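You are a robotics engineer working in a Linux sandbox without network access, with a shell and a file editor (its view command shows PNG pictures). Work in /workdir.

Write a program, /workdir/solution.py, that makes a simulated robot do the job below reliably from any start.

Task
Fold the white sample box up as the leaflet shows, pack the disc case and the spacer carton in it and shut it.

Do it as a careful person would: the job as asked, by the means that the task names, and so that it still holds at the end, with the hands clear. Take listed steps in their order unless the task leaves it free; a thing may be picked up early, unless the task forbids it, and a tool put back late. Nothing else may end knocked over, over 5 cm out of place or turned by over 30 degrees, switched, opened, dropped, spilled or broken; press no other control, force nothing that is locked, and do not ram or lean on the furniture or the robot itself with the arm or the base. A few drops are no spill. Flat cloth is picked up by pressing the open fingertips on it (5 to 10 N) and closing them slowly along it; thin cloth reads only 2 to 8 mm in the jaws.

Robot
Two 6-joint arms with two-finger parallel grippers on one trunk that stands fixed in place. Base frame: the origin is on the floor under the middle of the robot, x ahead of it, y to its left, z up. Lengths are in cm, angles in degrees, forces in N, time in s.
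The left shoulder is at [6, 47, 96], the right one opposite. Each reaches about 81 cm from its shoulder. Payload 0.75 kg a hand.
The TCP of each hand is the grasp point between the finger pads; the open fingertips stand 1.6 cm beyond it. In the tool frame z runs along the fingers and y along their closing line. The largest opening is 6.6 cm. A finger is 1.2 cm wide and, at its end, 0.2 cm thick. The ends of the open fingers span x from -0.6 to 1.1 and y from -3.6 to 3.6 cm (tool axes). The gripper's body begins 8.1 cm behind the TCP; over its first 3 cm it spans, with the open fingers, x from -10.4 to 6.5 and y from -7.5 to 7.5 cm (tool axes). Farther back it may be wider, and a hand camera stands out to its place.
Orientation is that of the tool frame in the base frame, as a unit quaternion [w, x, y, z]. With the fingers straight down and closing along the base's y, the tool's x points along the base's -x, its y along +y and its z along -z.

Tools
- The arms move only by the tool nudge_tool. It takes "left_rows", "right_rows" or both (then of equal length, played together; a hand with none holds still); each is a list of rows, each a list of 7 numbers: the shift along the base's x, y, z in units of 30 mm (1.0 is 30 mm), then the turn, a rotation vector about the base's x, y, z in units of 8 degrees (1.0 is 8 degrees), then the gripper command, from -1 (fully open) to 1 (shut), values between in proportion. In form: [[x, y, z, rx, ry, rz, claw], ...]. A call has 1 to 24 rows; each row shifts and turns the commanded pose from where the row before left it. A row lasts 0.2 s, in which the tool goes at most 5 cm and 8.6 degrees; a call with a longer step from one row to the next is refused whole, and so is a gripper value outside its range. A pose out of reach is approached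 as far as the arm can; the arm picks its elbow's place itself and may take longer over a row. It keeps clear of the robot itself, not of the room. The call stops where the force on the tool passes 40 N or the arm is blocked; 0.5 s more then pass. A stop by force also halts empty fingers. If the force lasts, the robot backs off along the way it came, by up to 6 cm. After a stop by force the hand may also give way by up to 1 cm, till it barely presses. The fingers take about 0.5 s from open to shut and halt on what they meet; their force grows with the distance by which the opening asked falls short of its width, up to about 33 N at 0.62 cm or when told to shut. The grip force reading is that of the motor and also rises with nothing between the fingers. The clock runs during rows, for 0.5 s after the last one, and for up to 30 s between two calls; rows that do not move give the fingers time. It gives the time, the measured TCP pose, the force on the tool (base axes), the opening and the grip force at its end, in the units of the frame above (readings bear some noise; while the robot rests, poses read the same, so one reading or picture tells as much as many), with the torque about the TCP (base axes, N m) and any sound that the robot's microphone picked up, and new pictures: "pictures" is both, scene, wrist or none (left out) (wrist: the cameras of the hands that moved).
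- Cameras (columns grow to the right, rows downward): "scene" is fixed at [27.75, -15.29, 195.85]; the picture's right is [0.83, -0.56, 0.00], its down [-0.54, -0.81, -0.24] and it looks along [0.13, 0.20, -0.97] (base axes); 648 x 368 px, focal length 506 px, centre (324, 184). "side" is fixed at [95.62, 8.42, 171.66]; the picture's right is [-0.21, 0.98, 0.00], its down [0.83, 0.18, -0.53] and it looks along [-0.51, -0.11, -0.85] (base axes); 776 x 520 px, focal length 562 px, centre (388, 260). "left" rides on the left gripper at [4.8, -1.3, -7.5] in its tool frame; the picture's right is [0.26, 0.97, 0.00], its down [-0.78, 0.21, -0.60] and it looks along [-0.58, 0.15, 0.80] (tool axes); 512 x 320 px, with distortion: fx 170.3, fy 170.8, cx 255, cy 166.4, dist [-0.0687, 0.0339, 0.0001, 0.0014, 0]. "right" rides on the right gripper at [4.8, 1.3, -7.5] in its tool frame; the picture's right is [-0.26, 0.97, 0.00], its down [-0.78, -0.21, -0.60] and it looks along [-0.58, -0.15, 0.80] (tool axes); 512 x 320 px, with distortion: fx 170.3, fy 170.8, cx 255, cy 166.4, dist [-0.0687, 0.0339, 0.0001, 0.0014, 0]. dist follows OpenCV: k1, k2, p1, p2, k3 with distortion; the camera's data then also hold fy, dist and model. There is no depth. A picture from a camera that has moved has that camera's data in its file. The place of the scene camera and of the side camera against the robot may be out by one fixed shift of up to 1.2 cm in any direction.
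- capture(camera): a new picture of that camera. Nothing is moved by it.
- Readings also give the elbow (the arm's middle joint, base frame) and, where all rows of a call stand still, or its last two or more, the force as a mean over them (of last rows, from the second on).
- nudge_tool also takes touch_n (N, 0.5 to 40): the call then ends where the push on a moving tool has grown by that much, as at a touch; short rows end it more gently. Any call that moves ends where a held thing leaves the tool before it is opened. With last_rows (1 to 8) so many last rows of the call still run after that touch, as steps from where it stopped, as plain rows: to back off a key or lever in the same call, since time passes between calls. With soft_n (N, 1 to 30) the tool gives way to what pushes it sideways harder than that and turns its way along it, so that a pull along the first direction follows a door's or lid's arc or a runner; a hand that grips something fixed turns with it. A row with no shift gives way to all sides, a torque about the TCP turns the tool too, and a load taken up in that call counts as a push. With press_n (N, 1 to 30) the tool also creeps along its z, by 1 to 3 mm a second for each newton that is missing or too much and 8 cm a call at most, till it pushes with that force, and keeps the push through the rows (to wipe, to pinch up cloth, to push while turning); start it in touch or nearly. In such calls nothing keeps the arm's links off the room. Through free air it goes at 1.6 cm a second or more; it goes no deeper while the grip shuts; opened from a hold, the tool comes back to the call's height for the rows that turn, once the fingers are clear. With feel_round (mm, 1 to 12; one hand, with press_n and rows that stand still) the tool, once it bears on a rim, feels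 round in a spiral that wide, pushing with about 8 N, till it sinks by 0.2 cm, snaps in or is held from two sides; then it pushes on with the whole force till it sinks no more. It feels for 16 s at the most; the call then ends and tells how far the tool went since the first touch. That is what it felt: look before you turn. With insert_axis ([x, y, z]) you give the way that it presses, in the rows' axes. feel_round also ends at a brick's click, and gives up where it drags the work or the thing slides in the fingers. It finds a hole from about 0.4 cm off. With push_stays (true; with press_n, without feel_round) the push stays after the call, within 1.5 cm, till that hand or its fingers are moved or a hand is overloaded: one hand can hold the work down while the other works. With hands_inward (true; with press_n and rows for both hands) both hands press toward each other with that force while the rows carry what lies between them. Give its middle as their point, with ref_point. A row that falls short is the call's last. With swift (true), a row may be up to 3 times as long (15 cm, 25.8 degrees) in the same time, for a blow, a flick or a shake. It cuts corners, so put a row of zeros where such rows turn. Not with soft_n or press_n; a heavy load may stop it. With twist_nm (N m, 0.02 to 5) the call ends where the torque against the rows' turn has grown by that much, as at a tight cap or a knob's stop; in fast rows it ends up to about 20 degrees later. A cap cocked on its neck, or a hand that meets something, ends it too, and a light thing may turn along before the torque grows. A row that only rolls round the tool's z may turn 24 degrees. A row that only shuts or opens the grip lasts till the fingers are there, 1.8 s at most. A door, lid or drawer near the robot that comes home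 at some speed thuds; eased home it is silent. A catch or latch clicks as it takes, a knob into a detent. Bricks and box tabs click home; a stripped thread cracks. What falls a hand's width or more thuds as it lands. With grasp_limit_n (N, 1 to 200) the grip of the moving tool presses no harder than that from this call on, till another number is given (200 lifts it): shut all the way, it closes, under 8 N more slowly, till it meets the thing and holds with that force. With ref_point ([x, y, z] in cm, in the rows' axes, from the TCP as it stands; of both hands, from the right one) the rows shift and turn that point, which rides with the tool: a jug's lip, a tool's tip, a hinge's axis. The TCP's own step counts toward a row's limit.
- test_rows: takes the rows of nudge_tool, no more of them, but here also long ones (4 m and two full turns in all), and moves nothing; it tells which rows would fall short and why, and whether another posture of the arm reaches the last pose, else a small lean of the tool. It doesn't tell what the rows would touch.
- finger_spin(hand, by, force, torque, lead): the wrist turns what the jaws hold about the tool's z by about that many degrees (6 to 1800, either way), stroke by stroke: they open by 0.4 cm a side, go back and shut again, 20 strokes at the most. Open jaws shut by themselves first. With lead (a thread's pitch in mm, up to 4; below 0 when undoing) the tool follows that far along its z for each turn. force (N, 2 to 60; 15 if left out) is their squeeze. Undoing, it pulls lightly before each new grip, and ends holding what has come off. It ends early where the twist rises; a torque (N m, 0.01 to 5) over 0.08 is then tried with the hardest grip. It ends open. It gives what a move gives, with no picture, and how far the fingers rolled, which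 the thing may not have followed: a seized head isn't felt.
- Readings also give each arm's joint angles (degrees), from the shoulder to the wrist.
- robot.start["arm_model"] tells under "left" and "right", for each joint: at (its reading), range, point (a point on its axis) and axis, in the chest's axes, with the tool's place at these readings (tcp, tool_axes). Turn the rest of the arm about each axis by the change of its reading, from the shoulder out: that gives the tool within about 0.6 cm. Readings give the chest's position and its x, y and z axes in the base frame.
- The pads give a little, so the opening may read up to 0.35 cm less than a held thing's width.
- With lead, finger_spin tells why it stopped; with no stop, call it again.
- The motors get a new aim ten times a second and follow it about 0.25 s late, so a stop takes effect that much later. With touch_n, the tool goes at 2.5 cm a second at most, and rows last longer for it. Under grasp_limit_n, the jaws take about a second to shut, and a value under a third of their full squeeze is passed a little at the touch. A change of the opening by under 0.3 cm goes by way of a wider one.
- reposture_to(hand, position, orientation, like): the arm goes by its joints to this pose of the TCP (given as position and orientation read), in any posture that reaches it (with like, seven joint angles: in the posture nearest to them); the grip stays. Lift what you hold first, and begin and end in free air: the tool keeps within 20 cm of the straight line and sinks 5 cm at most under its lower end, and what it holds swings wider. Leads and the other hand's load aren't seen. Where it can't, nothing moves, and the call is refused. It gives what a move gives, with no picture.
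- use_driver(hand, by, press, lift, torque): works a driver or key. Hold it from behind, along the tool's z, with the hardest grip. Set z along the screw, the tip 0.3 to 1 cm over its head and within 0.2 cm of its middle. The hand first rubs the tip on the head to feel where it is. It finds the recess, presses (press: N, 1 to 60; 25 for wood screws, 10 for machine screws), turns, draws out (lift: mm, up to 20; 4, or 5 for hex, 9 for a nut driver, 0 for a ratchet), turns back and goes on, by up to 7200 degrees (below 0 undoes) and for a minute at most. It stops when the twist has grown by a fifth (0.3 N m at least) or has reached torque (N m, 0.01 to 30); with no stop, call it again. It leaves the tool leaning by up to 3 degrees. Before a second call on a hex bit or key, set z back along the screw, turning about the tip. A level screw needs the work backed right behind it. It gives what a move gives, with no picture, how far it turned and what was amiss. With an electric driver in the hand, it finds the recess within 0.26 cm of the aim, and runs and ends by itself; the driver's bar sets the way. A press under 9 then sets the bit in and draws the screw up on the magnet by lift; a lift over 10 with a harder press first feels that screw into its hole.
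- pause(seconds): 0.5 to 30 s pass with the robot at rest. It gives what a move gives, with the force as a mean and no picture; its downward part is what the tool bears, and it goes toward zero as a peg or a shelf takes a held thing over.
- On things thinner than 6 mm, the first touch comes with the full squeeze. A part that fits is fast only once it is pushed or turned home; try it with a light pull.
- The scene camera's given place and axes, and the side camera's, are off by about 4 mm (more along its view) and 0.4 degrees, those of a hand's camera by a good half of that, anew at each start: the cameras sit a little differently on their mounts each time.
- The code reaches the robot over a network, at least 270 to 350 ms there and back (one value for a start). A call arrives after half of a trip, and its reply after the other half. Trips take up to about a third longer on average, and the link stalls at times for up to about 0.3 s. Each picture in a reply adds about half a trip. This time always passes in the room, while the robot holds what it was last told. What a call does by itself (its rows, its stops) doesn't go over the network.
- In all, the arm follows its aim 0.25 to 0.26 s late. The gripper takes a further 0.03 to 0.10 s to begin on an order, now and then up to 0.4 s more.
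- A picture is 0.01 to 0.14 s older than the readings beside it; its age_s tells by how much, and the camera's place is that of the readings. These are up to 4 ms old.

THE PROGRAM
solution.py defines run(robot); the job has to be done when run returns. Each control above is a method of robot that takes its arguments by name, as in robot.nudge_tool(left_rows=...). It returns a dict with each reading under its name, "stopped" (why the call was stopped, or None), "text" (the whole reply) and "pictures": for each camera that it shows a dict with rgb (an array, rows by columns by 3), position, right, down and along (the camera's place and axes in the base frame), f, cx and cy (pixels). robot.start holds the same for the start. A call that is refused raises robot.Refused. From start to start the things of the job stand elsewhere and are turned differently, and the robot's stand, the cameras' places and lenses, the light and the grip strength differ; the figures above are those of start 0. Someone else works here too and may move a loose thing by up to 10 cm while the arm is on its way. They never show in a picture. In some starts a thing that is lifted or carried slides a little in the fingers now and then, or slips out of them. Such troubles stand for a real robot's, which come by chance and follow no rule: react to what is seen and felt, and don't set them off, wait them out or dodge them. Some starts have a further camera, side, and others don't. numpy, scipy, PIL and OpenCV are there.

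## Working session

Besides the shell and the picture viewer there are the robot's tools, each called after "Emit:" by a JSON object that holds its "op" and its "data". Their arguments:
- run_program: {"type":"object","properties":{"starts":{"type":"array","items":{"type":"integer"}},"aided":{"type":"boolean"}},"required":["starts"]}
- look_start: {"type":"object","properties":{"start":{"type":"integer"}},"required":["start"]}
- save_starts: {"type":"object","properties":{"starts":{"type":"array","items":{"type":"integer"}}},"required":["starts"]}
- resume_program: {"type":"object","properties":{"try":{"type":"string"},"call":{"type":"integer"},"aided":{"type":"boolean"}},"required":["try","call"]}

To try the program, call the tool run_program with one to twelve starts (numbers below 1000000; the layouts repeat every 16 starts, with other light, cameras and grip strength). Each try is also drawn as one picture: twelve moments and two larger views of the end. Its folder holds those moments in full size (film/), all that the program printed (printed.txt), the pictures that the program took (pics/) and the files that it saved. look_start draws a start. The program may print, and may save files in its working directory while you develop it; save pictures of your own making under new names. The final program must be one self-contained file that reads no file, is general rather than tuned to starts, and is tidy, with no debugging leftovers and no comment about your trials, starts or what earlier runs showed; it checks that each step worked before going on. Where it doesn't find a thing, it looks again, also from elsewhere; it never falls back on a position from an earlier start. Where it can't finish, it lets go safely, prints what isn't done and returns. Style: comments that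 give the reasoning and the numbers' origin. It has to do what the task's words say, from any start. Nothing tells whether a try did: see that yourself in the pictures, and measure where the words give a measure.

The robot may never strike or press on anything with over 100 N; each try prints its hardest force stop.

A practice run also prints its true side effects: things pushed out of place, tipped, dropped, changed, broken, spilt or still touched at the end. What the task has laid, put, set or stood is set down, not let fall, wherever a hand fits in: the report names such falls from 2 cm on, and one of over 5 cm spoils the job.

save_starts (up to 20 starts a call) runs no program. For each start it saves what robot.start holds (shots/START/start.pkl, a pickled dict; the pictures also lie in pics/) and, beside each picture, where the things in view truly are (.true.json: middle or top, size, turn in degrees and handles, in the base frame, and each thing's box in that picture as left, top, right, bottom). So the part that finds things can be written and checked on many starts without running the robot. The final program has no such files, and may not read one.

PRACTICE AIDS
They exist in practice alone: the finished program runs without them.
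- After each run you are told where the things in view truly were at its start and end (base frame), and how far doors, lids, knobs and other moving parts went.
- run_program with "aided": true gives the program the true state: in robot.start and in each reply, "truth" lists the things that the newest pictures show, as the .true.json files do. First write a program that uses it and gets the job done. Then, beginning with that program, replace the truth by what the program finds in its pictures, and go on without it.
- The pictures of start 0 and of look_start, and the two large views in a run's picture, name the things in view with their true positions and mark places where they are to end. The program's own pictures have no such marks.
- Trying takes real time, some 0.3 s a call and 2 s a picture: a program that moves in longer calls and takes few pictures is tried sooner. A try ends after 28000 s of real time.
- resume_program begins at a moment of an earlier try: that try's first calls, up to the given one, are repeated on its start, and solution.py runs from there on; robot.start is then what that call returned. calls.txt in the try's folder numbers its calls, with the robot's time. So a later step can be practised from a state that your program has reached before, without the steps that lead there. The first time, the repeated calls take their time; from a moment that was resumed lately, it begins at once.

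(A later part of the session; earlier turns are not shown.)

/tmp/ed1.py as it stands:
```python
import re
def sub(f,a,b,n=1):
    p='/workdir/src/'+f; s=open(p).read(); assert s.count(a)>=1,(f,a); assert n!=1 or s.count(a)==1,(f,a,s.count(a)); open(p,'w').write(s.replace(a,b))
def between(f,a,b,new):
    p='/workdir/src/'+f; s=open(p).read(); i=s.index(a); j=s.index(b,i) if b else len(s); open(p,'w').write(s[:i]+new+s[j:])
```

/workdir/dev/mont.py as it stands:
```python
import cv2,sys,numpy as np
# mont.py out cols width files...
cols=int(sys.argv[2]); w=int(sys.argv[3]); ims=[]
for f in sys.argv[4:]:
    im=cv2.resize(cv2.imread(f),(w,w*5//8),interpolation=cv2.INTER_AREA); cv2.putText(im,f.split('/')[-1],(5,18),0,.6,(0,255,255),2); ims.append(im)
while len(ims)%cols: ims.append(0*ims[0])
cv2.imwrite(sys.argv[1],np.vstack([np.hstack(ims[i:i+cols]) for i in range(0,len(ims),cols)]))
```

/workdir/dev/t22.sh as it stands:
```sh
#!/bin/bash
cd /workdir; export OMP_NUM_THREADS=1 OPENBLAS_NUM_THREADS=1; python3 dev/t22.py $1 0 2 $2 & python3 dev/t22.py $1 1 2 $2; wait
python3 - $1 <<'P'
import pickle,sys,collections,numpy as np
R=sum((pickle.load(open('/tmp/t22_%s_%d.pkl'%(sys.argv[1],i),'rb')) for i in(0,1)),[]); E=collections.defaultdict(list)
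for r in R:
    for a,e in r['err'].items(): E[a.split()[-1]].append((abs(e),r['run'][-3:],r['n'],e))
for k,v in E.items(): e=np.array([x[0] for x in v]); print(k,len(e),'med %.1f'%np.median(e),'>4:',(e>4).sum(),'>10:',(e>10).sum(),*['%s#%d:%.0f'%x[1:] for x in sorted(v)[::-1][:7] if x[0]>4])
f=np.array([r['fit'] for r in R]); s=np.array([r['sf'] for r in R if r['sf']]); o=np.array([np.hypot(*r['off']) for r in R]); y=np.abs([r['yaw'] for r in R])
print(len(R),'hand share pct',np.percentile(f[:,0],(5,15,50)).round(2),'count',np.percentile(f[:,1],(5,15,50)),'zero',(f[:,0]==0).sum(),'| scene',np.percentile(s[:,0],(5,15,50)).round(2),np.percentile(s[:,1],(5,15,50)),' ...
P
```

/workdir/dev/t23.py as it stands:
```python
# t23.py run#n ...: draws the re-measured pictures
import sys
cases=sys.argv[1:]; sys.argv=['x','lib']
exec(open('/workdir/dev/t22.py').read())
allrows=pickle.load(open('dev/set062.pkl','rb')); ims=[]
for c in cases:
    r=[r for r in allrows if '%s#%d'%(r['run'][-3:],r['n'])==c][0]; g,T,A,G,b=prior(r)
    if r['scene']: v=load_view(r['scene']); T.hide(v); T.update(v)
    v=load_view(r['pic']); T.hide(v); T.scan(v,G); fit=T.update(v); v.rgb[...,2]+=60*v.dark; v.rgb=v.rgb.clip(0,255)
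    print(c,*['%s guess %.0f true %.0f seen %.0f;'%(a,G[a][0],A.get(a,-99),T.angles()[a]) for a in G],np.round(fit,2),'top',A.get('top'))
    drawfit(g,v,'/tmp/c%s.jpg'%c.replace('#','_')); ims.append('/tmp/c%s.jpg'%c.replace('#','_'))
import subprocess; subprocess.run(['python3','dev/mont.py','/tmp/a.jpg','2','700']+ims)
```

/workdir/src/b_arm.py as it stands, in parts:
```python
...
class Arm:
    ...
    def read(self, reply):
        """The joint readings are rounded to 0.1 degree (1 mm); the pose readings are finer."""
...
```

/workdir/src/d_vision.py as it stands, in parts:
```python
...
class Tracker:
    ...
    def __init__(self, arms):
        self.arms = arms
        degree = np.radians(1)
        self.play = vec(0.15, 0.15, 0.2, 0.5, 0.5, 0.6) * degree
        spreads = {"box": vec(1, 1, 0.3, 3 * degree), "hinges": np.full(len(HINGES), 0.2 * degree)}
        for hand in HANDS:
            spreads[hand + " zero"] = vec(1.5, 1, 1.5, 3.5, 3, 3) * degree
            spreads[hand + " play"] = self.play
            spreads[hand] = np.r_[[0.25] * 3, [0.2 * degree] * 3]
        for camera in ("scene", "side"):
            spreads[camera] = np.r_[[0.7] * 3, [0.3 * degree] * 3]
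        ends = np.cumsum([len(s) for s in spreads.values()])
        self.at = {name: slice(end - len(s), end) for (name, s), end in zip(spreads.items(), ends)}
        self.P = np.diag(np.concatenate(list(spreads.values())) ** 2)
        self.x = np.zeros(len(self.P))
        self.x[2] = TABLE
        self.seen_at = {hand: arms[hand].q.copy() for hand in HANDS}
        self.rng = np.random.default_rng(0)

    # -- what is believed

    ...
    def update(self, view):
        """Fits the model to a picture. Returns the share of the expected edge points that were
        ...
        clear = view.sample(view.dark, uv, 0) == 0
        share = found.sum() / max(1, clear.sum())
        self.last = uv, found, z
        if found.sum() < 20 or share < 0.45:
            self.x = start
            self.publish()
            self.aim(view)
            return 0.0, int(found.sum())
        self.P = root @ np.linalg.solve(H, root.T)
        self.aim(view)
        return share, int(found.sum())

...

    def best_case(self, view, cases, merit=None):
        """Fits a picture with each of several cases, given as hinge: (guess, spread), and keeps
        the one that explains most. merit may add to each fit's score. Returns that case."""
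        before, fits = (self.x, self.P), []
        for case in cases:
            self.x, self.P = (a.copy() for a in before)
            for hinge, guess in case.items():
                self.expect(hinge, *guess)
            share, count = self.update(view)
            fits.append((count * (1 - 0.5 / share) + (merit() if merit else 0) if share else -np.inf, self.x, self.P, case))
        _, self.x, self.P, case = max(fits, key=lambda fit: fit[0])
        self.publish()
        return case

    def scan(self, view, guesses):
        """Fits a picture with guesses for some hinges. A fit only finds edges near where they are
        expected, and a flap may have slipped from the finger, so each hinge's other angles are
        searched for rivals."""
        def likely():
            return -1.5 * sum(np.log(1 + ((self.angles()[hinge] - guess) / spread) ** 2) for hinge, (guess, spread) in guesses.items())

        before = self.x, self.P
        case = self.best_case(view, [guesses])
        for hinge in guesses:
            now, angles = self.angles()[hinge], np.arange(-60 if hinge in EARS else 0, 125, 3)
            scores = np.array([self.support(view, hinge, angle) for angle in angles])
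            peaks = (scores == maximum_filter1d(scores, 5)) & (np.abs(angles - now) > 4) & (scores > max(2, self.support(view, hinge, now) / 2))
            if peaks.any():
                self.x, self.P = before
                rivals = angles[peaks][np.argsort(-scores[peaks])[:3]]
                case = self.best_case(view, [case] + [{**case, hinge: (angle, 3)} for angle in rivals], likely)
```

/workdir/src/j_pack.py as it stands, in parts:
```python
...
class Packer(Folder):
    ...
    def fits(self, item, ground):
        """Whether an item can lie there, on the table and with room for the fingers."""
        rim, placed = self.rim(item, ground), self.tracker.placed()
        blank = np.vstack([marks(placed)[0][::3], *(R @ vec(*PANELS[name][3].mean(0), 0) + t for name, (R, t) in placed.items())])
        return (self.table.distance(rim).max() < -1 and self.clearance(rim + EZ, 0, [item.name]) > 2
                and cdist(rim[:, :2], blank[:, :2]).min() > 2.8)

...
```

View /tmp/a.jpg

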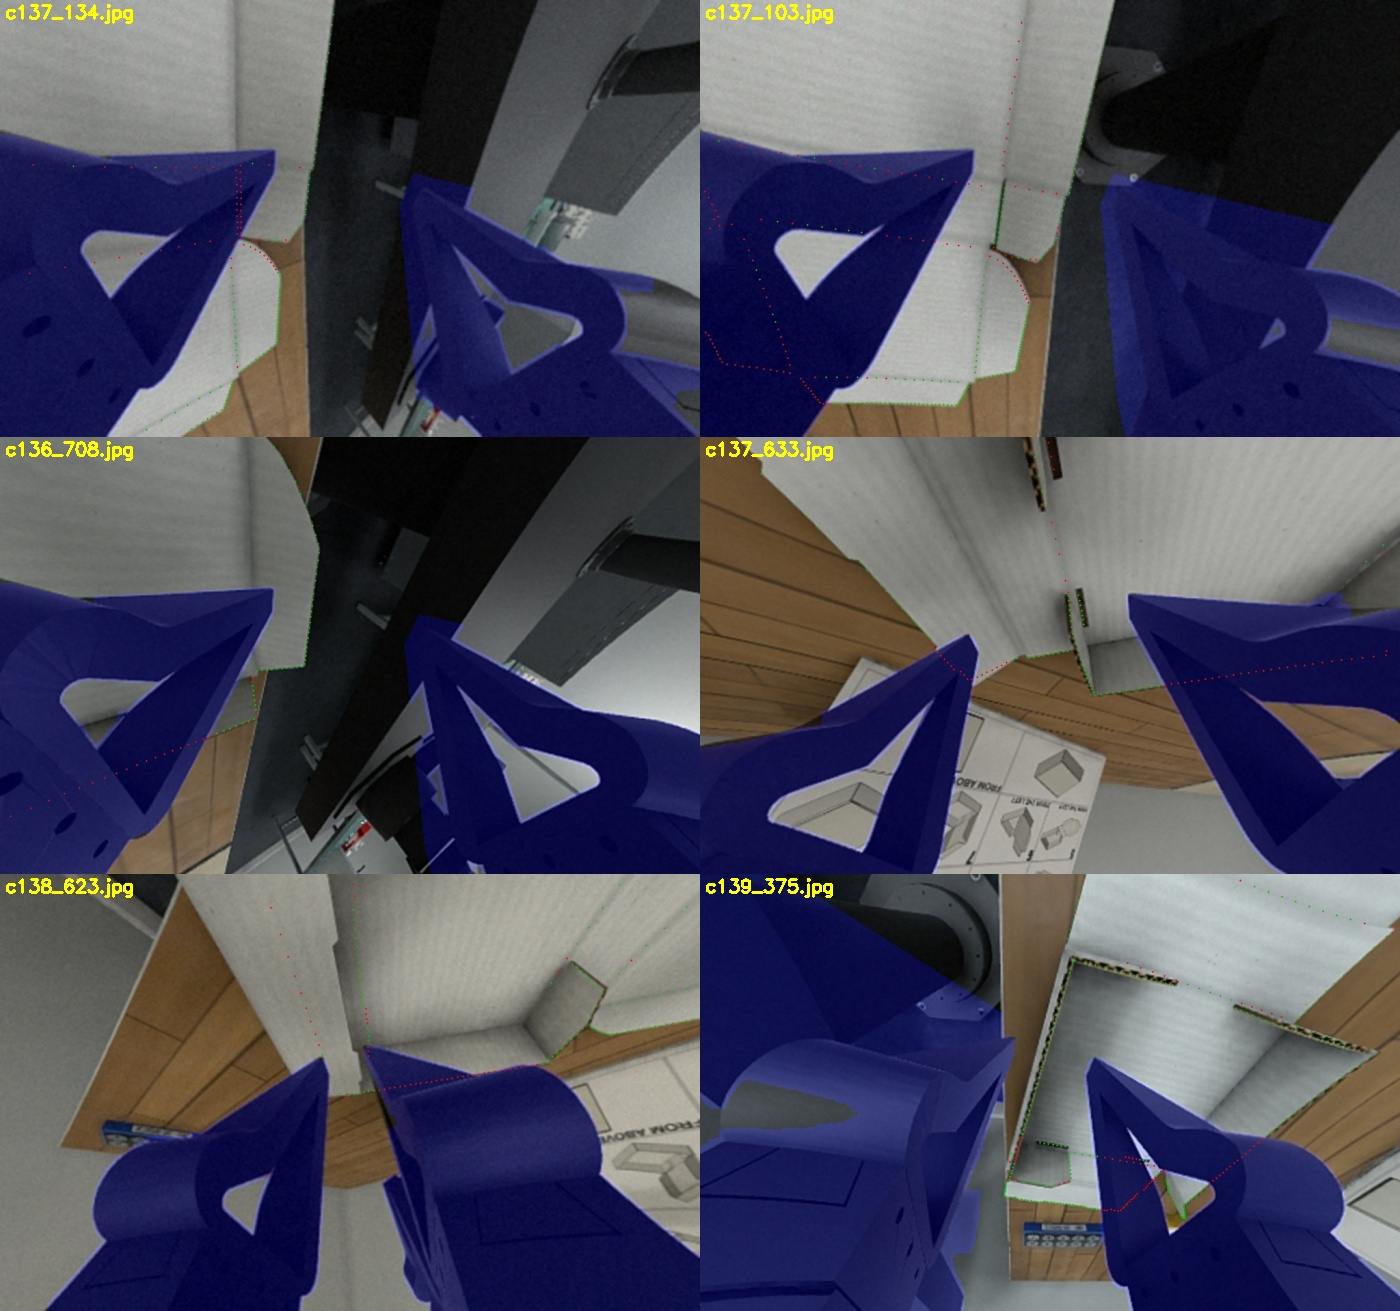

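```bash
cd /workdir; time dev/t22.sh c
```

```text
side 90 med 0.5 >4: 5 >10: 3 140#262:-48 137#103:-23 137#134:-18 137#81:-10 129#526:-6
ear 61 med 0.8 >4: 22 >10: 12 140#146:-25 130#187:-23 133#301:-23 131#243:-21 137#185:-19 128#296:-19 138#165:-18
inner 96 med 0.8 >4: 15 >10: 13 140#704:163 140#1000:162 140#776:146 137#825:90 140#469:-40 137#612:-36 137#989:29
front 22 med 1.5 >4: 6 >10: 6 140#1000:45 137#825:45 140#776:41 140#704:37 138#623:35 137#989:-17
top 13 med 7.0 >4: 10 >10: 6 140#1000:89 140#704:87 140#776:79 137#825:55 140#916:16 138#623:-12 128#775:7
tuck 22 med 0.7 >4: 4 >10: 1 138#854:-14 138#902:-6 128#893:-5 128#930:-4
wing 26 med 1.6 >4: 2 >10: 1 129#891:-62 138#1024:-5
238 hand share pct [0.77 0.86 0.95] count [ 32.7  63.  106. ] zero 1 | scene [0.78 0.87 0.95] [142.75 172.05 269.  ] | off [0.38 0.64 0.76] yaw [0.33 0.79 1.11]
real	1m38.636s
user	3m13.132s
sys	0m1.169s
```

```bash
cd /workdir; python3 dev/t23.py 140#262 140#469 137#612 129#891 138#854 133#301
```

```text
140#262 left side guess 39 true 65 seen 16; [ 0.9 70. ] top -0.1
140#469 inner guess 33 true 76 seen 37; [ 0.52 24.  ] top 4.6
137#612 inner guess 37 true 73 seen 37; [0. 2.] top 4.2
129#891 right wing guess 42 true 64 seen 1; [ 0.9 82. ] top 91.0
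138#854 tuck guess 27 true 35 seen 20; [ 1.23 27.  ] top 90.9
133#301 left side guess 89 true 85 seen 85; left back ear guess -24 true -2 seen -1; left front ear guess -24 true -1 seen -24; [  0.99 175.  ] top -0.1
```

View /tmp/a.jpg

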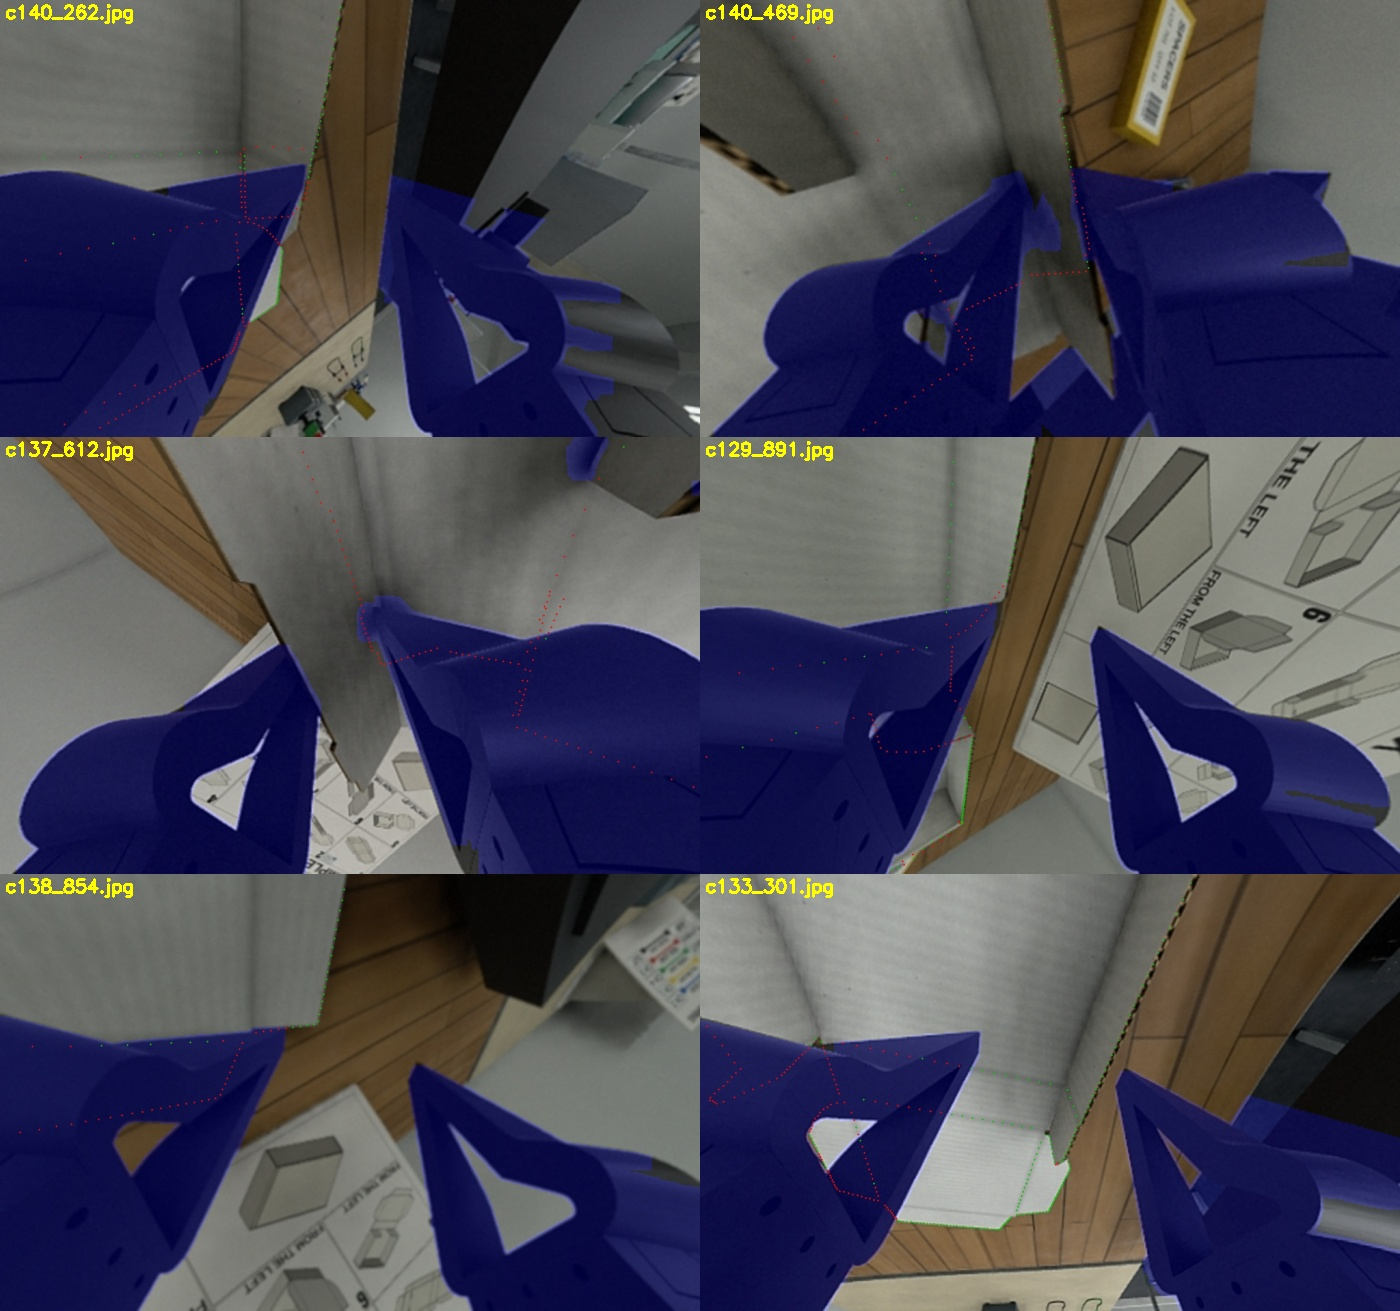

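```bash
cd /workdir; grep -n "\.update(\|self\.fit\b\|best_case\|\.scan(\|withdraw(" src/*.py dev/devlib.py dev/common.py | cut -c1-170; python3 - <<'E' || exit
exec(open('/tmp/ed1.py').read())
sub('d_vision.py','''        self.P = root @ np.linalg.solve(H, root.T)
''','''        self.P = root @ np.linalg.solve(H, root.T)
        self.merit = (found - 0.5 * clear)[kind < 2].sum()      # lines would favour flat hinges
''')
sub('d_vision.py','''            share, count = self.update(view)
            fits.append((count * (1 - 0.5 / share) + (merit() if merit else 0) if share else -np.inf, self.x, self.P, case))''','''            fits.append((self.merit + bonus() if self.update(view)[0] else -np.inf, self.x, self.P, case))''')
sub('d_vision.py','def best_case(self, view, cases, merit=None):','def best_case(self, view, cases, bonus):')
sub('d_vision.py','the one that explains most. merit may add to each fit\'s score. Returns that case.','the one that explains most, with what bonus adds for it. Returns that case.')
sub('d_vision.py','self.best_case(view, [guesses])','self.best_case(view, [guesses], likely)')
sub('d_vision.py','return -1.5 * sum(np.log','return -2.5 * sum(np.log')
sub('d_vision.py','''        self.rng = np.random.default_rng(0)
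''','''        self.rng = np.random.default_rng(0)
        self.merit = 0.0        # of the last fit: marks found, less half of those expected
''')
E
time dev/t22.sh d
```

```text
src/d_vision.py:342:    def best_case(self, view, cases, merit=None):
src/d_vision.py:350:            share, count = self.update(view)
src/d_vision.py:364:        case = self.best_case(view, [guesses])
src/d_vision.py:372:                case = self.best_case(view, [case] + [{**case, hinge: (angle, 3)} for angle in rivals], likely)
src/e_rig.py:82:    def withdraw(self, hand, opening=None):
src/e_rig.py:112:        self.fit = self.tracker.update(view)
src/g_ways.py:273:    angles.update(front=90, top=90, inner=90)
src/h_find.py:180:            share, count = tracker.update(view)
src/h_find.py:259:        share, (B, c) = self.fit[0], self.tracker.box()
src/h_find.py:262:            if self.fit[0] < 0.75 and not self.spot_box_nearby(scene) and not share:
src/i_fold.py:128:            self.tracker.scan(view, hinge, guess, spread)
src/i_fold.py:273:                self.withdraw(hand)
src/j_pack.py:46:            self.tracker.best_case(view, cases[:-1] if view.sample(tints(view)["yellow"], within).mean() > 0.012 else cases, 4)
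src/k_job.py:57:                self.withdraw(hand)
src/k_job.py:73:        if self.fit[0] < 0.75:
dev/devlib.py:47:        d,spy.n,T=dec(pickle.loads(zlib.decompress(base64.b64decode(STATE))),{}); g=cls.__new__(cls); g.__dict__.update(d); g.robot=spy; spy.T={**T,**spy
dev/devlib.py:55:        if id(o) not in memo: memo[id(o)]=m={'__cls__':type(o).__name__}; m.update({k:enc(v,memo) for k,v in o.__dict__.items()})
dev/devlib.py:63:            c=globals()[o['__cls__']]; memo[id(o)]=m=c.__new__(c); m.__dict__.update({k:dec(v,memo) for k,v in o.items() if k!='__cls__'})
side 90 med 0.5 >4: 5 >10: 3 140#262:-48 137#103:-23 137#134:-18 137#81:-10 129#526:-6
ear 61 med 0.8 >4: 24 >10: 13 140#146:-25 130#187:-23 133#301:-23 131#243:-21 137#185:-19 128#296:-19 138#165:-18
inner 96 med 0.8 >4: 15 >10: 13 140#704:163 140#1000:162 140#776:146 137#825:90 137#989:54 140#469:-40 138#623:38
front 22 med 1.5 >4: 6 >10: 6 137#989:62 140#1000:45 137#825:45 140#776:41 140#704:37 138#623:34
top 13 med 7.0 >4: 10 >10: 6 140#1000:89 140#704:87 140#776:79 137#825:55 137#989:19 140#916:16 128#775:7
tuck 22 med 0.7 >4: 4 >10: 0 138#854:-6 138#902:-6 128#893:-5 128#930:-4
wing 26 med 1.6 >4: 3 >10: 0 128#1062:-9 131#1120:8 131#1249:5
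238 hand share pct [0.76 0.86 0.95] count [ 31.85  62.55 105.  ] zero 1 | scene [0.78 0.87 0.95] [142.75 172.05 269.  ] | off [0.38 0.65 0.76] yaw [0.33 0.79 1.11]
real	1m32.515s
user	2m59.988s
sys	0m1.027s
```

```bash
cd /workdir; wc -l src/*.py; cat /tmp/ed1.py; cat src/d_vision.py
```

```text
    62 src/a_base.py
   176 src/b_arm.py
   129 src/c_box.py
   373 src/d_vision.py
   114 src/e_rig.py
   168 src/f_plan.py
   279 src/g_ways.py
   306 src/h_find.py
   398 src/i_fold.py
   243 src/j_pack.py
   108 src/k_job.py
  2356 total
import re
def sub(f,a,b,n=1):
    p='/workdir/src/'+f; s=open(p).read(); assert s.count(a)>=1,(f,a); assert n!=1 or s.count(a)==1,(f,a,s.count(a)); open(p,'w').write(s.replace(a,b))
def between(f,a,b,new):
    p='/workdir/src/'+f; s=open(p).read(); i=s.index(a); j=s.index(b,i) if b else len(s); open(p,'w').write(s[:i]+new+s[j:])

# ---------------------------------------------------------------- seeing

class View:
    """One picture with its camera's data; R and p are the camera's axes and place."""

    def __init__(self, name, picture):
        self.name = name
        self.rgb = np.asarray(picture["rgb"], np.float32)
        self.given = np.array([picture[k] for k in ("right", "down", "along")], float).T, vec(*picture["position"])
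        self.R, self.p = self.given
        self.focal = vec(picture["f"], picture.get("fy", picture["f"]))
        self.centre = vec(picture["cx"], picture["cy"])
        self.dist = picture.get("dist", np.zeros(5))
        # Blue sets white board off best against brown wood. The robot is nearly black.
        blue = cv2.GaussianBlur(self.rgb[..., 2], (0, 0), 0.7)
        self.white = np.percentile(blue, 95)
        self.blue = blue
        smooth = cv2.GaussianBlur(self.rgb, (0, 0), 1)
        dark = smooth.max(2) + 1.5 * (smooth[..., 0] - smooth[..., 2]).clip(0) < 0.36 * self.white
        flutes = np.ones((7, 7) if name in HANDS else (1, 1))     # in close pictures the board's cut edges have black holes
        self.dark = cv2.dilate(cv2.morphologyEx(dark.astype(np.uint8), cv2.MORPH_OPEN, flutes), np.ones((5, 5)))
        if name not in HANDS:       # the platform's top may shine
            corners = self.pixels(np.mgrid[0:20:2j, -55:55:2j, 85:91:2j].reshape(3, -1).T)
            cv2.fillConvexPoly(self.dark, cv2.convexHull(corners.astype(np.int32)), 1)

    def pixels(self, points):
        local = (points - self.p) @ self.R
        x, y = (np.clip(local[..., i] / np.maximum(local[..., 2], 0.1), -3, 3) for i in (0, 1))
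        k1, k2, p1, p2, k3 = self.dist
        r2 = x * x + y * y
        s = 1 + r2 * (k1 + r2 * (k2 + r2 * k3))
        bent = x * s + 2 * p1 * x * y + p2 * (r2 + 2 * x * x), y * s + p1 * (r2 + 2 * y * y) + 2 * p2 * x * y
        return np.stack(bent, -1) * self.focal + self.centre

    def shows(self, uv, margin=3):
        return (uv > margin).all(-1) & (uv < vec(*self.rgb.shape[1::-1]) - 1 - margin).all(-1)

    def sample(self, image, uv, order=1):
        return map_coordinates(image, [uv[..., 1], uv[..., 0]], order=order, mode="nearest")


def make_finger_outline():
    """Points on the open fingers' outline near their tips, as the hand's camera sees it: place
    (from the point between the tips), direction of the edge, and a point inside that finger."""
    rows = []
    for s in (1, -1):
        for start, way in (((0.48, 3.54, 0), (0.44, 0.78, -2)), ((0.48, 3.3, 0), (-0.8, 0, 0)),
                           ((-0.48, 3.3, 0), (-0.87, 0.22, -2.5))):
            start, way = vec(*start) * [1, s, 1], vec(*way) * [1, s, 1]
            rows += [(start + k * way, unit(way), vec(0, 3.7 * s, -1)) for k in np.linspace(0.2, 1, 7)]
    return np.array(rows).transpose(1, 0, 2)


FINGER_OUTLINE = make_finger_outline()
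# A finger with its root and a margin: half its width and its thickness at distances from its tip.
FINGER_HULL = np.array([(s * x, y, z) for x, thick, z in ((0.8, 0.6, 0.3), (2, 4, -4.5), (3, 6, -7), (3, 6, -8.5))
                        for s in (1, -1) for y in (-0.3, thick)])


class Tracker:
    """A Kalman filter over the box, its hinges, the arms' joint errors and the cameras' mounts.

    It is fed with the distances between the edges of the modelled box and those in a picture.
    """

    STEP = 0.5      # px between the samples across an edge

    def __init__(self, arms):
        self.arms = arms
        degree = np.radians(1)
        self.play = vec(0.15, 0.15, 0.2, 0.5, 0.5, 0.6) * degree
        spreads = {"box": vec(1, 1, 0.3, 3 * degree), "hinges": np.full(len(HINGES), 0.2 * degree)}
        for hand in HANDS:
            spreads[hand + " zero"] = vec(1.5, 1, 1.5, 3.5, 3, 3) * degree
            spreads[hand + " play"] = self.play
            spreads[hand] = np.r_[[0.25] * 3, [0.2 * degree] * 3]
        for camera in ("scene", "side"):
            spreads[camera] = np.r_[[0.7] * 3, [0.3 * degree] * 3]
        ends = np.cumsum([len(s) for s in spreads.values()])
        self.at = {name: slice(end - len(s), end) for (name, s), end in zip(spreads.items(), ends)}
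        self.P = np.diag(np.concatenate(list(spreads.values())) ** 2)
        self.x = np.zeros(len(self.P))
        self.x[2] = TABLE
        self.seen_at = {hand: arms[hand].q.copy() for hand in HANDS}
        self.rng = np.random.default_rng(0)
        self.merit = 0.0        # of the last fit: marks found, less half of those expected

    # -- what is believed

    def box(self):
        """Axes and origin of the box frame."""
        return turn(EZ * self.x[3]), self.x[:3].copy()

    def angles(self):
        return dict(zip(HINGES, np.degrees(self.x[self.at["hinges"]])))

    def index(self, hinge):
        return self.at["hinges"].start + HINGES.index(hinge)

    def placed(self, angles=None):
        """For each panel, the rotation and shift from flat coordinates to the base frame."""
        B, c = self.box()
        return {name: (B @ R, B @ t + c) for name, (R, t) in fold({**self.angles(), **(angles or {})}).items()}

    def expect(self, hinge, angle, spread):
        i = self.index(hinge)
        self.P[i, :] = self.P[:, i] = 0
        self.x[i], self.P[i, i] = np.radians(angle), np.radians(spread) ** 2

    def put(self, B, c):
        self.x[:2], self.x[3] = c[:2], np.arctan2(B[1, 0], B[0, 0])

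    def disturb(self, shift, spin):
        """The box may have slid by about this much."""
        self.P[[0, 1, 3], [0, 1, 3]] += vec(shift, shift, np.radians(spin)) ** 2

    def age(self, hand, least=0.0):
        """The play in the joints is taken up anew as an arm moves or is loaded."""
        q, part = self.arms[hand].q, self.at[hand + " play"]
        keep = np.exp(-np.degrees(np.linalg.norm(q - self.seen_at[hand])) / 60 - least)
        self.seen_at[hand] = q.copy()
        self.x[part] *= keep
        self.P[part, :] *= keep
        self.P[:, part] *= keep
        self.P[part, part] += np.diag(self.play ** 2 * (1 - keep ** 2))
        self.publish()

    def publish(self):
        for hand in HANDS:
            self.arms[hand].error = self.x[self.at[hand + " zero"]] + self.x[self.at[hand + " play"]]

    # -- measuring

    def aim(self, view):
        """Puts the view's camera where it is believed to be.

        Returns the twists (turn, shift at the origin) by which each state moves the camera.
        """
        twists = np.zeros((len(self.x), 6))
        R, p = view.given
        if view.name in HANDS:
            arm = self.arms[view.name]
            p0, R0 = arm.links(arm.q)[:2]
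            p1, R1, axes, points = arm.links(arm.q + arm.error)
            R, p = R1 @ R0.T @ R, p1 + R1 @ R0.T @ (p - p0)
            for part in (" zero", " play"):
                twists[self.at[view.name + part]] = np.hstack([axes, cross(points, axes)])
        mount = self.x[self.at[view.name]]
        view.R, view.p = R @ turn(mount[3:]), p + R @ mount[:3]
        twists[self.at[view.name]] = np.block([[np.zeros((3, 3)), R.T], [R.T, cross(view.p, R.T)]])
        return twists

    def hide(self, view):
        """Marks where the robot is in the way. The floor beyond the table may be as dark as the
        robot, and seen from above the robot may shine."""
        self.aim(view)
        near = np.zeros_like(view.dark)
        for hand, arm in self.arms.items():
            if hand == view.name:
                p, R = arm.pose()
                for s in (1, -1):
                    hull = view.pixels((FINGER_HULL + arm.gap / 2 * EY) * [1, s, 1] @ R.T + p)
                    cv2.fillConvexPoly(near, cv2.convexHull(hull.astype(np.int32)), 1)
                continue
            balls = arm.balls(arm.q)
            for uv, depth, radius in zip(view.pixels(balls), (balls - view.p) @ view.R[:, 2], RADII):
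                if depth > radius:
                    cv2.circle(near, tuple(uv.astype(int).tolist()), int(view.focal[0] * (radius + 2 * (view.name in HANDS)) / depth), 1, -1)
        view.dark = view.dark & near if view.name in HANDS else view.dark | near

    def outline(self, view, placed):
        """The visible marks: place, pixel, normal in the picture, panel, px per cm across them,
        and their kind (0: white against brown, 1: against another panel, 2: a dark line)."""
        X, R = marks(placed)
        out, up = np.einsum("nij,nj->ni", R, MARK_NORMAL), R[:, :, 2]
        distance, facing = np.linalg.norm(X - view.p, axis=1), ((view.p - X) * up).sum(1)
        # The cut faces are brown, so the white ends at the rim of the face turned to the camera.
        # Of a flap that is seen edge on, the inner rim shows against the blank behind it.
        edge_on = np.abs(facing) < 0.1 * distance
        rim = up * (CARD / 2 * np.where(edge_on, 1, np.sign(facing)))[:, None]
        usable = ~edge_on | (MARK_SORT == CUT) & (((view.p - X) * out).sum(1) > 0.5 * distance) & (view.name in HANDS)
        X, along, out = X + rim, cross(up, out), np.where(edge_on[:, None], -up, out)
        uv = view.pixels(X)
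        tangent = view.pixels(X + 0.05 * along) - uv
        normal = tangent[:, ::-1] * [1, -1] / (np.linalg.norm(tangent, axis=1)[:, None] + 1e-9)
        scale = ((view.pixels(X + 0.05 * out) - uv) * normal).sum(1) / 0.05
        normal, scale = normal * np.sign(scale)[:, None], np.abs(scale)
        bent = np.r_[0, np.abs(self.x[self.at["hinges"]])][MARK_HINGE]
        shown = np.choose(MARK_SORT, (True, bent > 0.4, (bent < 0.1) & (facing > 0) & (scale > 3.5)))
        keep = np.flatnonzero(usable & shown & view.shows(uv) & ((X - view.p) @ view.R[:, 2] > 2) & (scale > 0.7))
        margin = out[keep] * np.minimum(2.5 / scale[keep], 1.5)[:, None]
        within, beside = ((first_hit(placed, view.p, X[keep] + s * margin)[1] - 1) * distance[keep] for s in (-0.6, 1))
        sort = MARK_SORT[keep]
        brown = (sort == CUT) & (((view.pixels(X - 2 * rim) - uv) * normal).sum(1)[keep] > 0.9)       # px of cut face in sight
        free = (within > -0.3) & np.isfinite(within) & (beside > np.where(brown, -0.3, vec(0.6, 1e9, -0.3)[sort]))
        keep, kind = keep[free], np.where(sort == LINE, 2, np.isfinite(beside) & ~brown)[free]
        return X[keep], uv[keep], normal[keep], MARK_PANEL[keep], scale[keep], kind

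    def gradients(self, view, twists, placed, X, uv, normal, panel):
        """How far each state moves each point across its edge, in px."""
        g = np.stack([((view.pixels(X + 0.01 * e) - uv) * normal).sum(1) / 0.01 for e in np.eye(3)], 1)
        lever = np.hstack([cross(X, g), g])
        J = -lever @ twists.T
        J[:, :3] += g
        J[:, 3] += lever @ np.r_[EZ, cross(self.x[:3], EZ)]
        for name in HINGES:
            _, hinge, out, _ = PANELS[name]
            R, t = placed[name]
            axis = R @ cross(out, EZ)
            moved = np.isin(panel, [i for i, other in enumerate(NAMES) if name in chain(other)])
            J[:, self.index(name)] = moved * (lever @ np.r_[axis, cross(R @ hinge + t, axis)])
        return J

    def profiles(self, view, uv, normal, scale, kind, radius):
        """How clearly (1: well) each mark shows at each offset across it, out to radius px."""
        offsets = np.arange(-radius - 6, radius + 6.1, self.STEP)
        grid = uv[:, None] + normal[:, None] * offsets[:, None]
        along = normal[:, None, ::-1] * [1, -1]
        shade = sum(view.sample(view.blue, grid + k * along) for k in (-1.5, 0, 1.5)) / 3
        level = cv2.dilate(shade, np.ones((1, 13))) + 0.1 * view.white
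        slope = -np.gradient(shade, self.STEP, axis=1) / level
        # Against wood the board is brighter by half or more; against board only shading differs.
        strength = np.where(kind[:, None] == 0, np.maximum(slope, 0) / 0.09, np.abs(slope) / 0.04)
        for i in np.flatnonzero(kind == 2):     # a crease is 0.5 cm wide and about a tenth darker
            width = np.clip(0.17 * scale[i], 1, 3) / self.STEP
            strength[i] = np.maximum(gaussian_filter1d(shade[i], width, order=2), 0) * width ** 2 / level[i] / 0.02
        dark = (view.sample(view.dark, grid, 0) > 0) & (kind[:, None] < 2)
        strength[dark | ~view.shows(grid, 1)] = 0
        return offsets[12:-12], strength[:, 12:-12]

    def search(self, J, offsets, strength, root, prior):
        """The shift of the state, within its uncertainty, that lays most points on edges."""
        U, size, Vt = np.linalg.svd(J @ root, full_matrices=False)
        n = max(1, min(8, int((size > 0.5 * len(J) ** 0.5).sum())))
        moves, best = U[:, :n] * size[:n], np.zeros(n)
        rows = np.arange(len(J))
        for scale in (1.3, 0.6, 0.3, 0.15):
            blur = max(1.0, 0.22 * scale * size[0] / len(J) ** 0.5) / self.STEP
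            field = cv2.dilate(np.minimum(strength, 1), np.ones((1, int(blur) | 1)))
            field = cv2.GaussianBlur(field, (2 * int(2 * blur) + 1, 1), blur)
            tries = best + scale * self.rng.standard_normal((1200, n))
            tries[0] = best
            at = np.rint((tries @ moves.T - offsets[0]) / self.STEP).astype(int).clip(0, len(offsets) - 1)
            score = field[rows, at].sum(1) - 0.3 * ((tries + Vt[:n] @ prior) ** 2).sum(1)
            best = tries[score.argmax()]
        return Vt[:n].T @ best

    def find_fingers(self, view):
        """Tells where a hand's camera sits, from the outline of the open fingers in its picture."""
        arm, part = self.arms[view.name], self.at[view.name]
        if np.trace(self.P[part, part][:3, :3]) < 0.07 ** 2:
            return
        self.aim(view)
        p, R = arm.pose()
        X, along, core = (a @ R.T for a in FINGER_OUTLINE)
        X, shift = X + p, np.zeros(3)
        image = cv2.GaussianBlur(view.rgb.max(2), (0, 0), 0.6)
        for radius in (10, 7, 4, 2.5, 2):
            uv = view.pixels(X - view.R @ shift)
            normal = (view.pixels(X - view.R @ shift + 0.05 * along) - uv)[:, ::-1] * [1, -1]
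            normal *= (np.sign(((uv - view.pixels(core + p - view.R @ shift)) * normal).sum(1))
                       / np.linalg.norm(normal, axis=1))[:, None]
            offsets = np.arange(-radius, radius + 0.1, 0.25)
            slope = np.gradient(view.sample(image, uv[:, None] + normal[:, None] * offsets[:, None], 3), axis=1)
            miss, found = offsets[slope.argmax(1)], slope.max(1) > 0.02 * view.white
            J = np.stack([((view.pixels(X - view.R @ (shift + 0.01 * e)) - uv) * normal).sum(1) / 0.01 for e in np.eye(3)], 1)
            step = np.zeros(3)
            for _ in range(4):
                weight = found / (1 + ((miss - J @ step) / (radius / 5)) ** 2)
                H = J.T @ (J * weight[:, None]) + 4 * np.eye(3)
                step = np.linalg.solve(H, J.T @ (weight * miss))
            shift += step
        if (found & (np.abs(miss - J @ step) < 0.7)).mean() > 0.8:
            rows = np.eye(len(self.x))[part][:3]
            gain = self.P @ rows.T @ np.linalg.inv(rows @ self.P @ rows.T + np.linalg.inv(H) + 0.02 ** 2 * np.eye(3))
            self.x += gain @ shift
            self.P -= gain @ rows @ self.P
            self.publish()

    def update(self, view):
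        """Fits the model to a picture. Returns the share of the expected edge points that were
        found, and their number; a fit that finds too few changes nothing."""
        if view.name in HANDS:
            self.age(view.name, 0.15)
        start = self.x.copy()
        values, vectors = np.linalg.eigh(self.P)
        root = vectors * np.sqrt(np.maximum(values, 0))
        z = np.zeros(len(start))        # the change of the state, in standard deviations
        for radius in (None, None, 6, 4, 3, 2.5):
            twists, placed = self.aim(view), self.placed()
            X, uv, normal, panel, scale, kind = self.outline(view, placed)
            if len(X) < 15:
                found = np.zeros(0, bool)
                break
            J = self.gradients(view, twists, placed, X, uv, normal, panel)
            A = J @ root
            if radius is None:
                spread = np.linalg.norm(A, axis=1).mean()
                if spread > 1.2:
                    offsets, strength = self.profiles(view, uv, normal, scale, kind, int(min(70, 4 * spread + 4)))
                    z = z + self.search(J, offsets, strength, root, z)
            else:
                offsets, strength = self.profiles(view, uv, normal, scale, kind, radius)
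                rows = np.arange(len(X))
                peak = (strength * np.exp(-0.5 * (offsets / radius) ** 2)).argmax(1).clip(1, len(offsets) - 2)
                for _ in range(2):
                    peak = (peak - 1 + strength[rows[:, None], peak[:, None] + [-1, 0, 1]].argmax(1)).clip(1, len(offsets) - 2)
                a, b, c = (strength[rows, peak + k] for k in (-1, 0, 1))
                found = (b > 0.35) & (b >= a) & (b >= c) & (a > 0) & (c > 0)
                miss = offsets[peak] + self.STEP * 0.5 * (a - c) / np.minimum(a - 2 * b + c, -1e-9) * found
                step = np.zeros(len(z))
                for _ in range(5):
                    # Neighbouring points share their errors, so each counts as 1 px uncertain.
                    weight = found * np.minimum(b, 1) * np.where(kind == 0, 1, 0.4) / (1 + ((miss - A @ step) / (radius / 4)) ** 2)
                    H = A.T @ (A * weight[:, None]) + np.eye(len(z))
                    step = np.linalg.solve(H, A.T @ (weight * miss) - z)
                z = z + step
                found &= np.abs(miss - A @ step) < 1.2
            self.x = start + root @ z
            self.publish()
        clear = view.sample(view.dark, uv, 0) == 0
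        share = found.sum() / max(1, clear.sum())
        self.last = uv, found, z
        if found.sum() < 20 or share < 0.45:
            self.x = start
            self.publish()
            self.aim(view)
            return 0.0, int(found.sum())
        self.P = root @ np.linalg.solve(H, root.T)
        self.merit = (found - 0.5 * clear)[kind < 2].sum()      # lines would favour flat hinges
        self.aim(view)
        return share, int(found.sum())

    def support(self, view, hinge, angle):
        """How well the edges that a hinge carries show where they would be at this angle."""
        _, uv, normal, panel, scale, kind = self.outline(view, self.placed({hinge: angle}))
        part = np.isin(panel, [i for i, name in enumerate(NAMES) if hinge in chain(name)]) & (view.sample(view.dark, uv, 0) == 0)
        if not part.any():
            return 0.0
        offsets, strength = self.profiles(view, uv[part], normal[part], scale[part], kind[part], 6)
        return ((np.minimum(strength, 1) * np.exp(-0.5 * (offsets / 5) ** 2)).max(1) - 0.4).sum()

    def best_case(self, view, cases, bonus):
        """Fits a picture with each of several cases, given as hinge: (guess, spread), and keeps
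        the one that explains most, with what bonus adds for it. Returns that case."""
        before, fits = (self.x, self.P), []
        for case in cases:
            self.x, self.P = (a.copy() for a in before)
            for hinge, guess in case.items():
                self.expect(hinge, *guess)
            fits.append((self.merit + bonus() if self.update(view)[0] else -np.inf, self.x, self.P, case))
        _, self.x, self.P, case = max(fits, key=lambda fit: fit[0])
        self.publish()
        return case

    def scan(self, view, guesses):
        """Fits a picture with guesses for some hinges. A fit only finds edges near where they are
        expected, and a flap may have slipped from the finger, so each hinge's other angles are
        searched for rivals."""
        def likely():
            return -2.5 * sum(np.log(1 + ((self.angles()[hinge] - guess) / spread) ** 2) for hinge, (guess, spread) in guesses.items())

        before = self.x, self.P
        case = self.best_case(view, [guesses], likely)
        for hinge in guesses:
            now, angles = self.angles()[hinge], np.arange(-60 if hinge in EARS else 0, 125, 3)
            scores = np.array([self.support(view, hinge, angle) for angle in angles])
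            peaks = (scores == maximum_filter1d(scores, 5)) & (np.abs(angles - now) > 4) & (scores > max(2, self.support(view, hinge, now) / 2))
            if peaks.any():
                self.x, self.P = before
                rivals = angles[peaks][np.argsort(-scores[peaks])[:3]]
                case = self.best_case(view, [case] + [{**case, hinge: (angle, 3)} for angle in rivals], likely)
```

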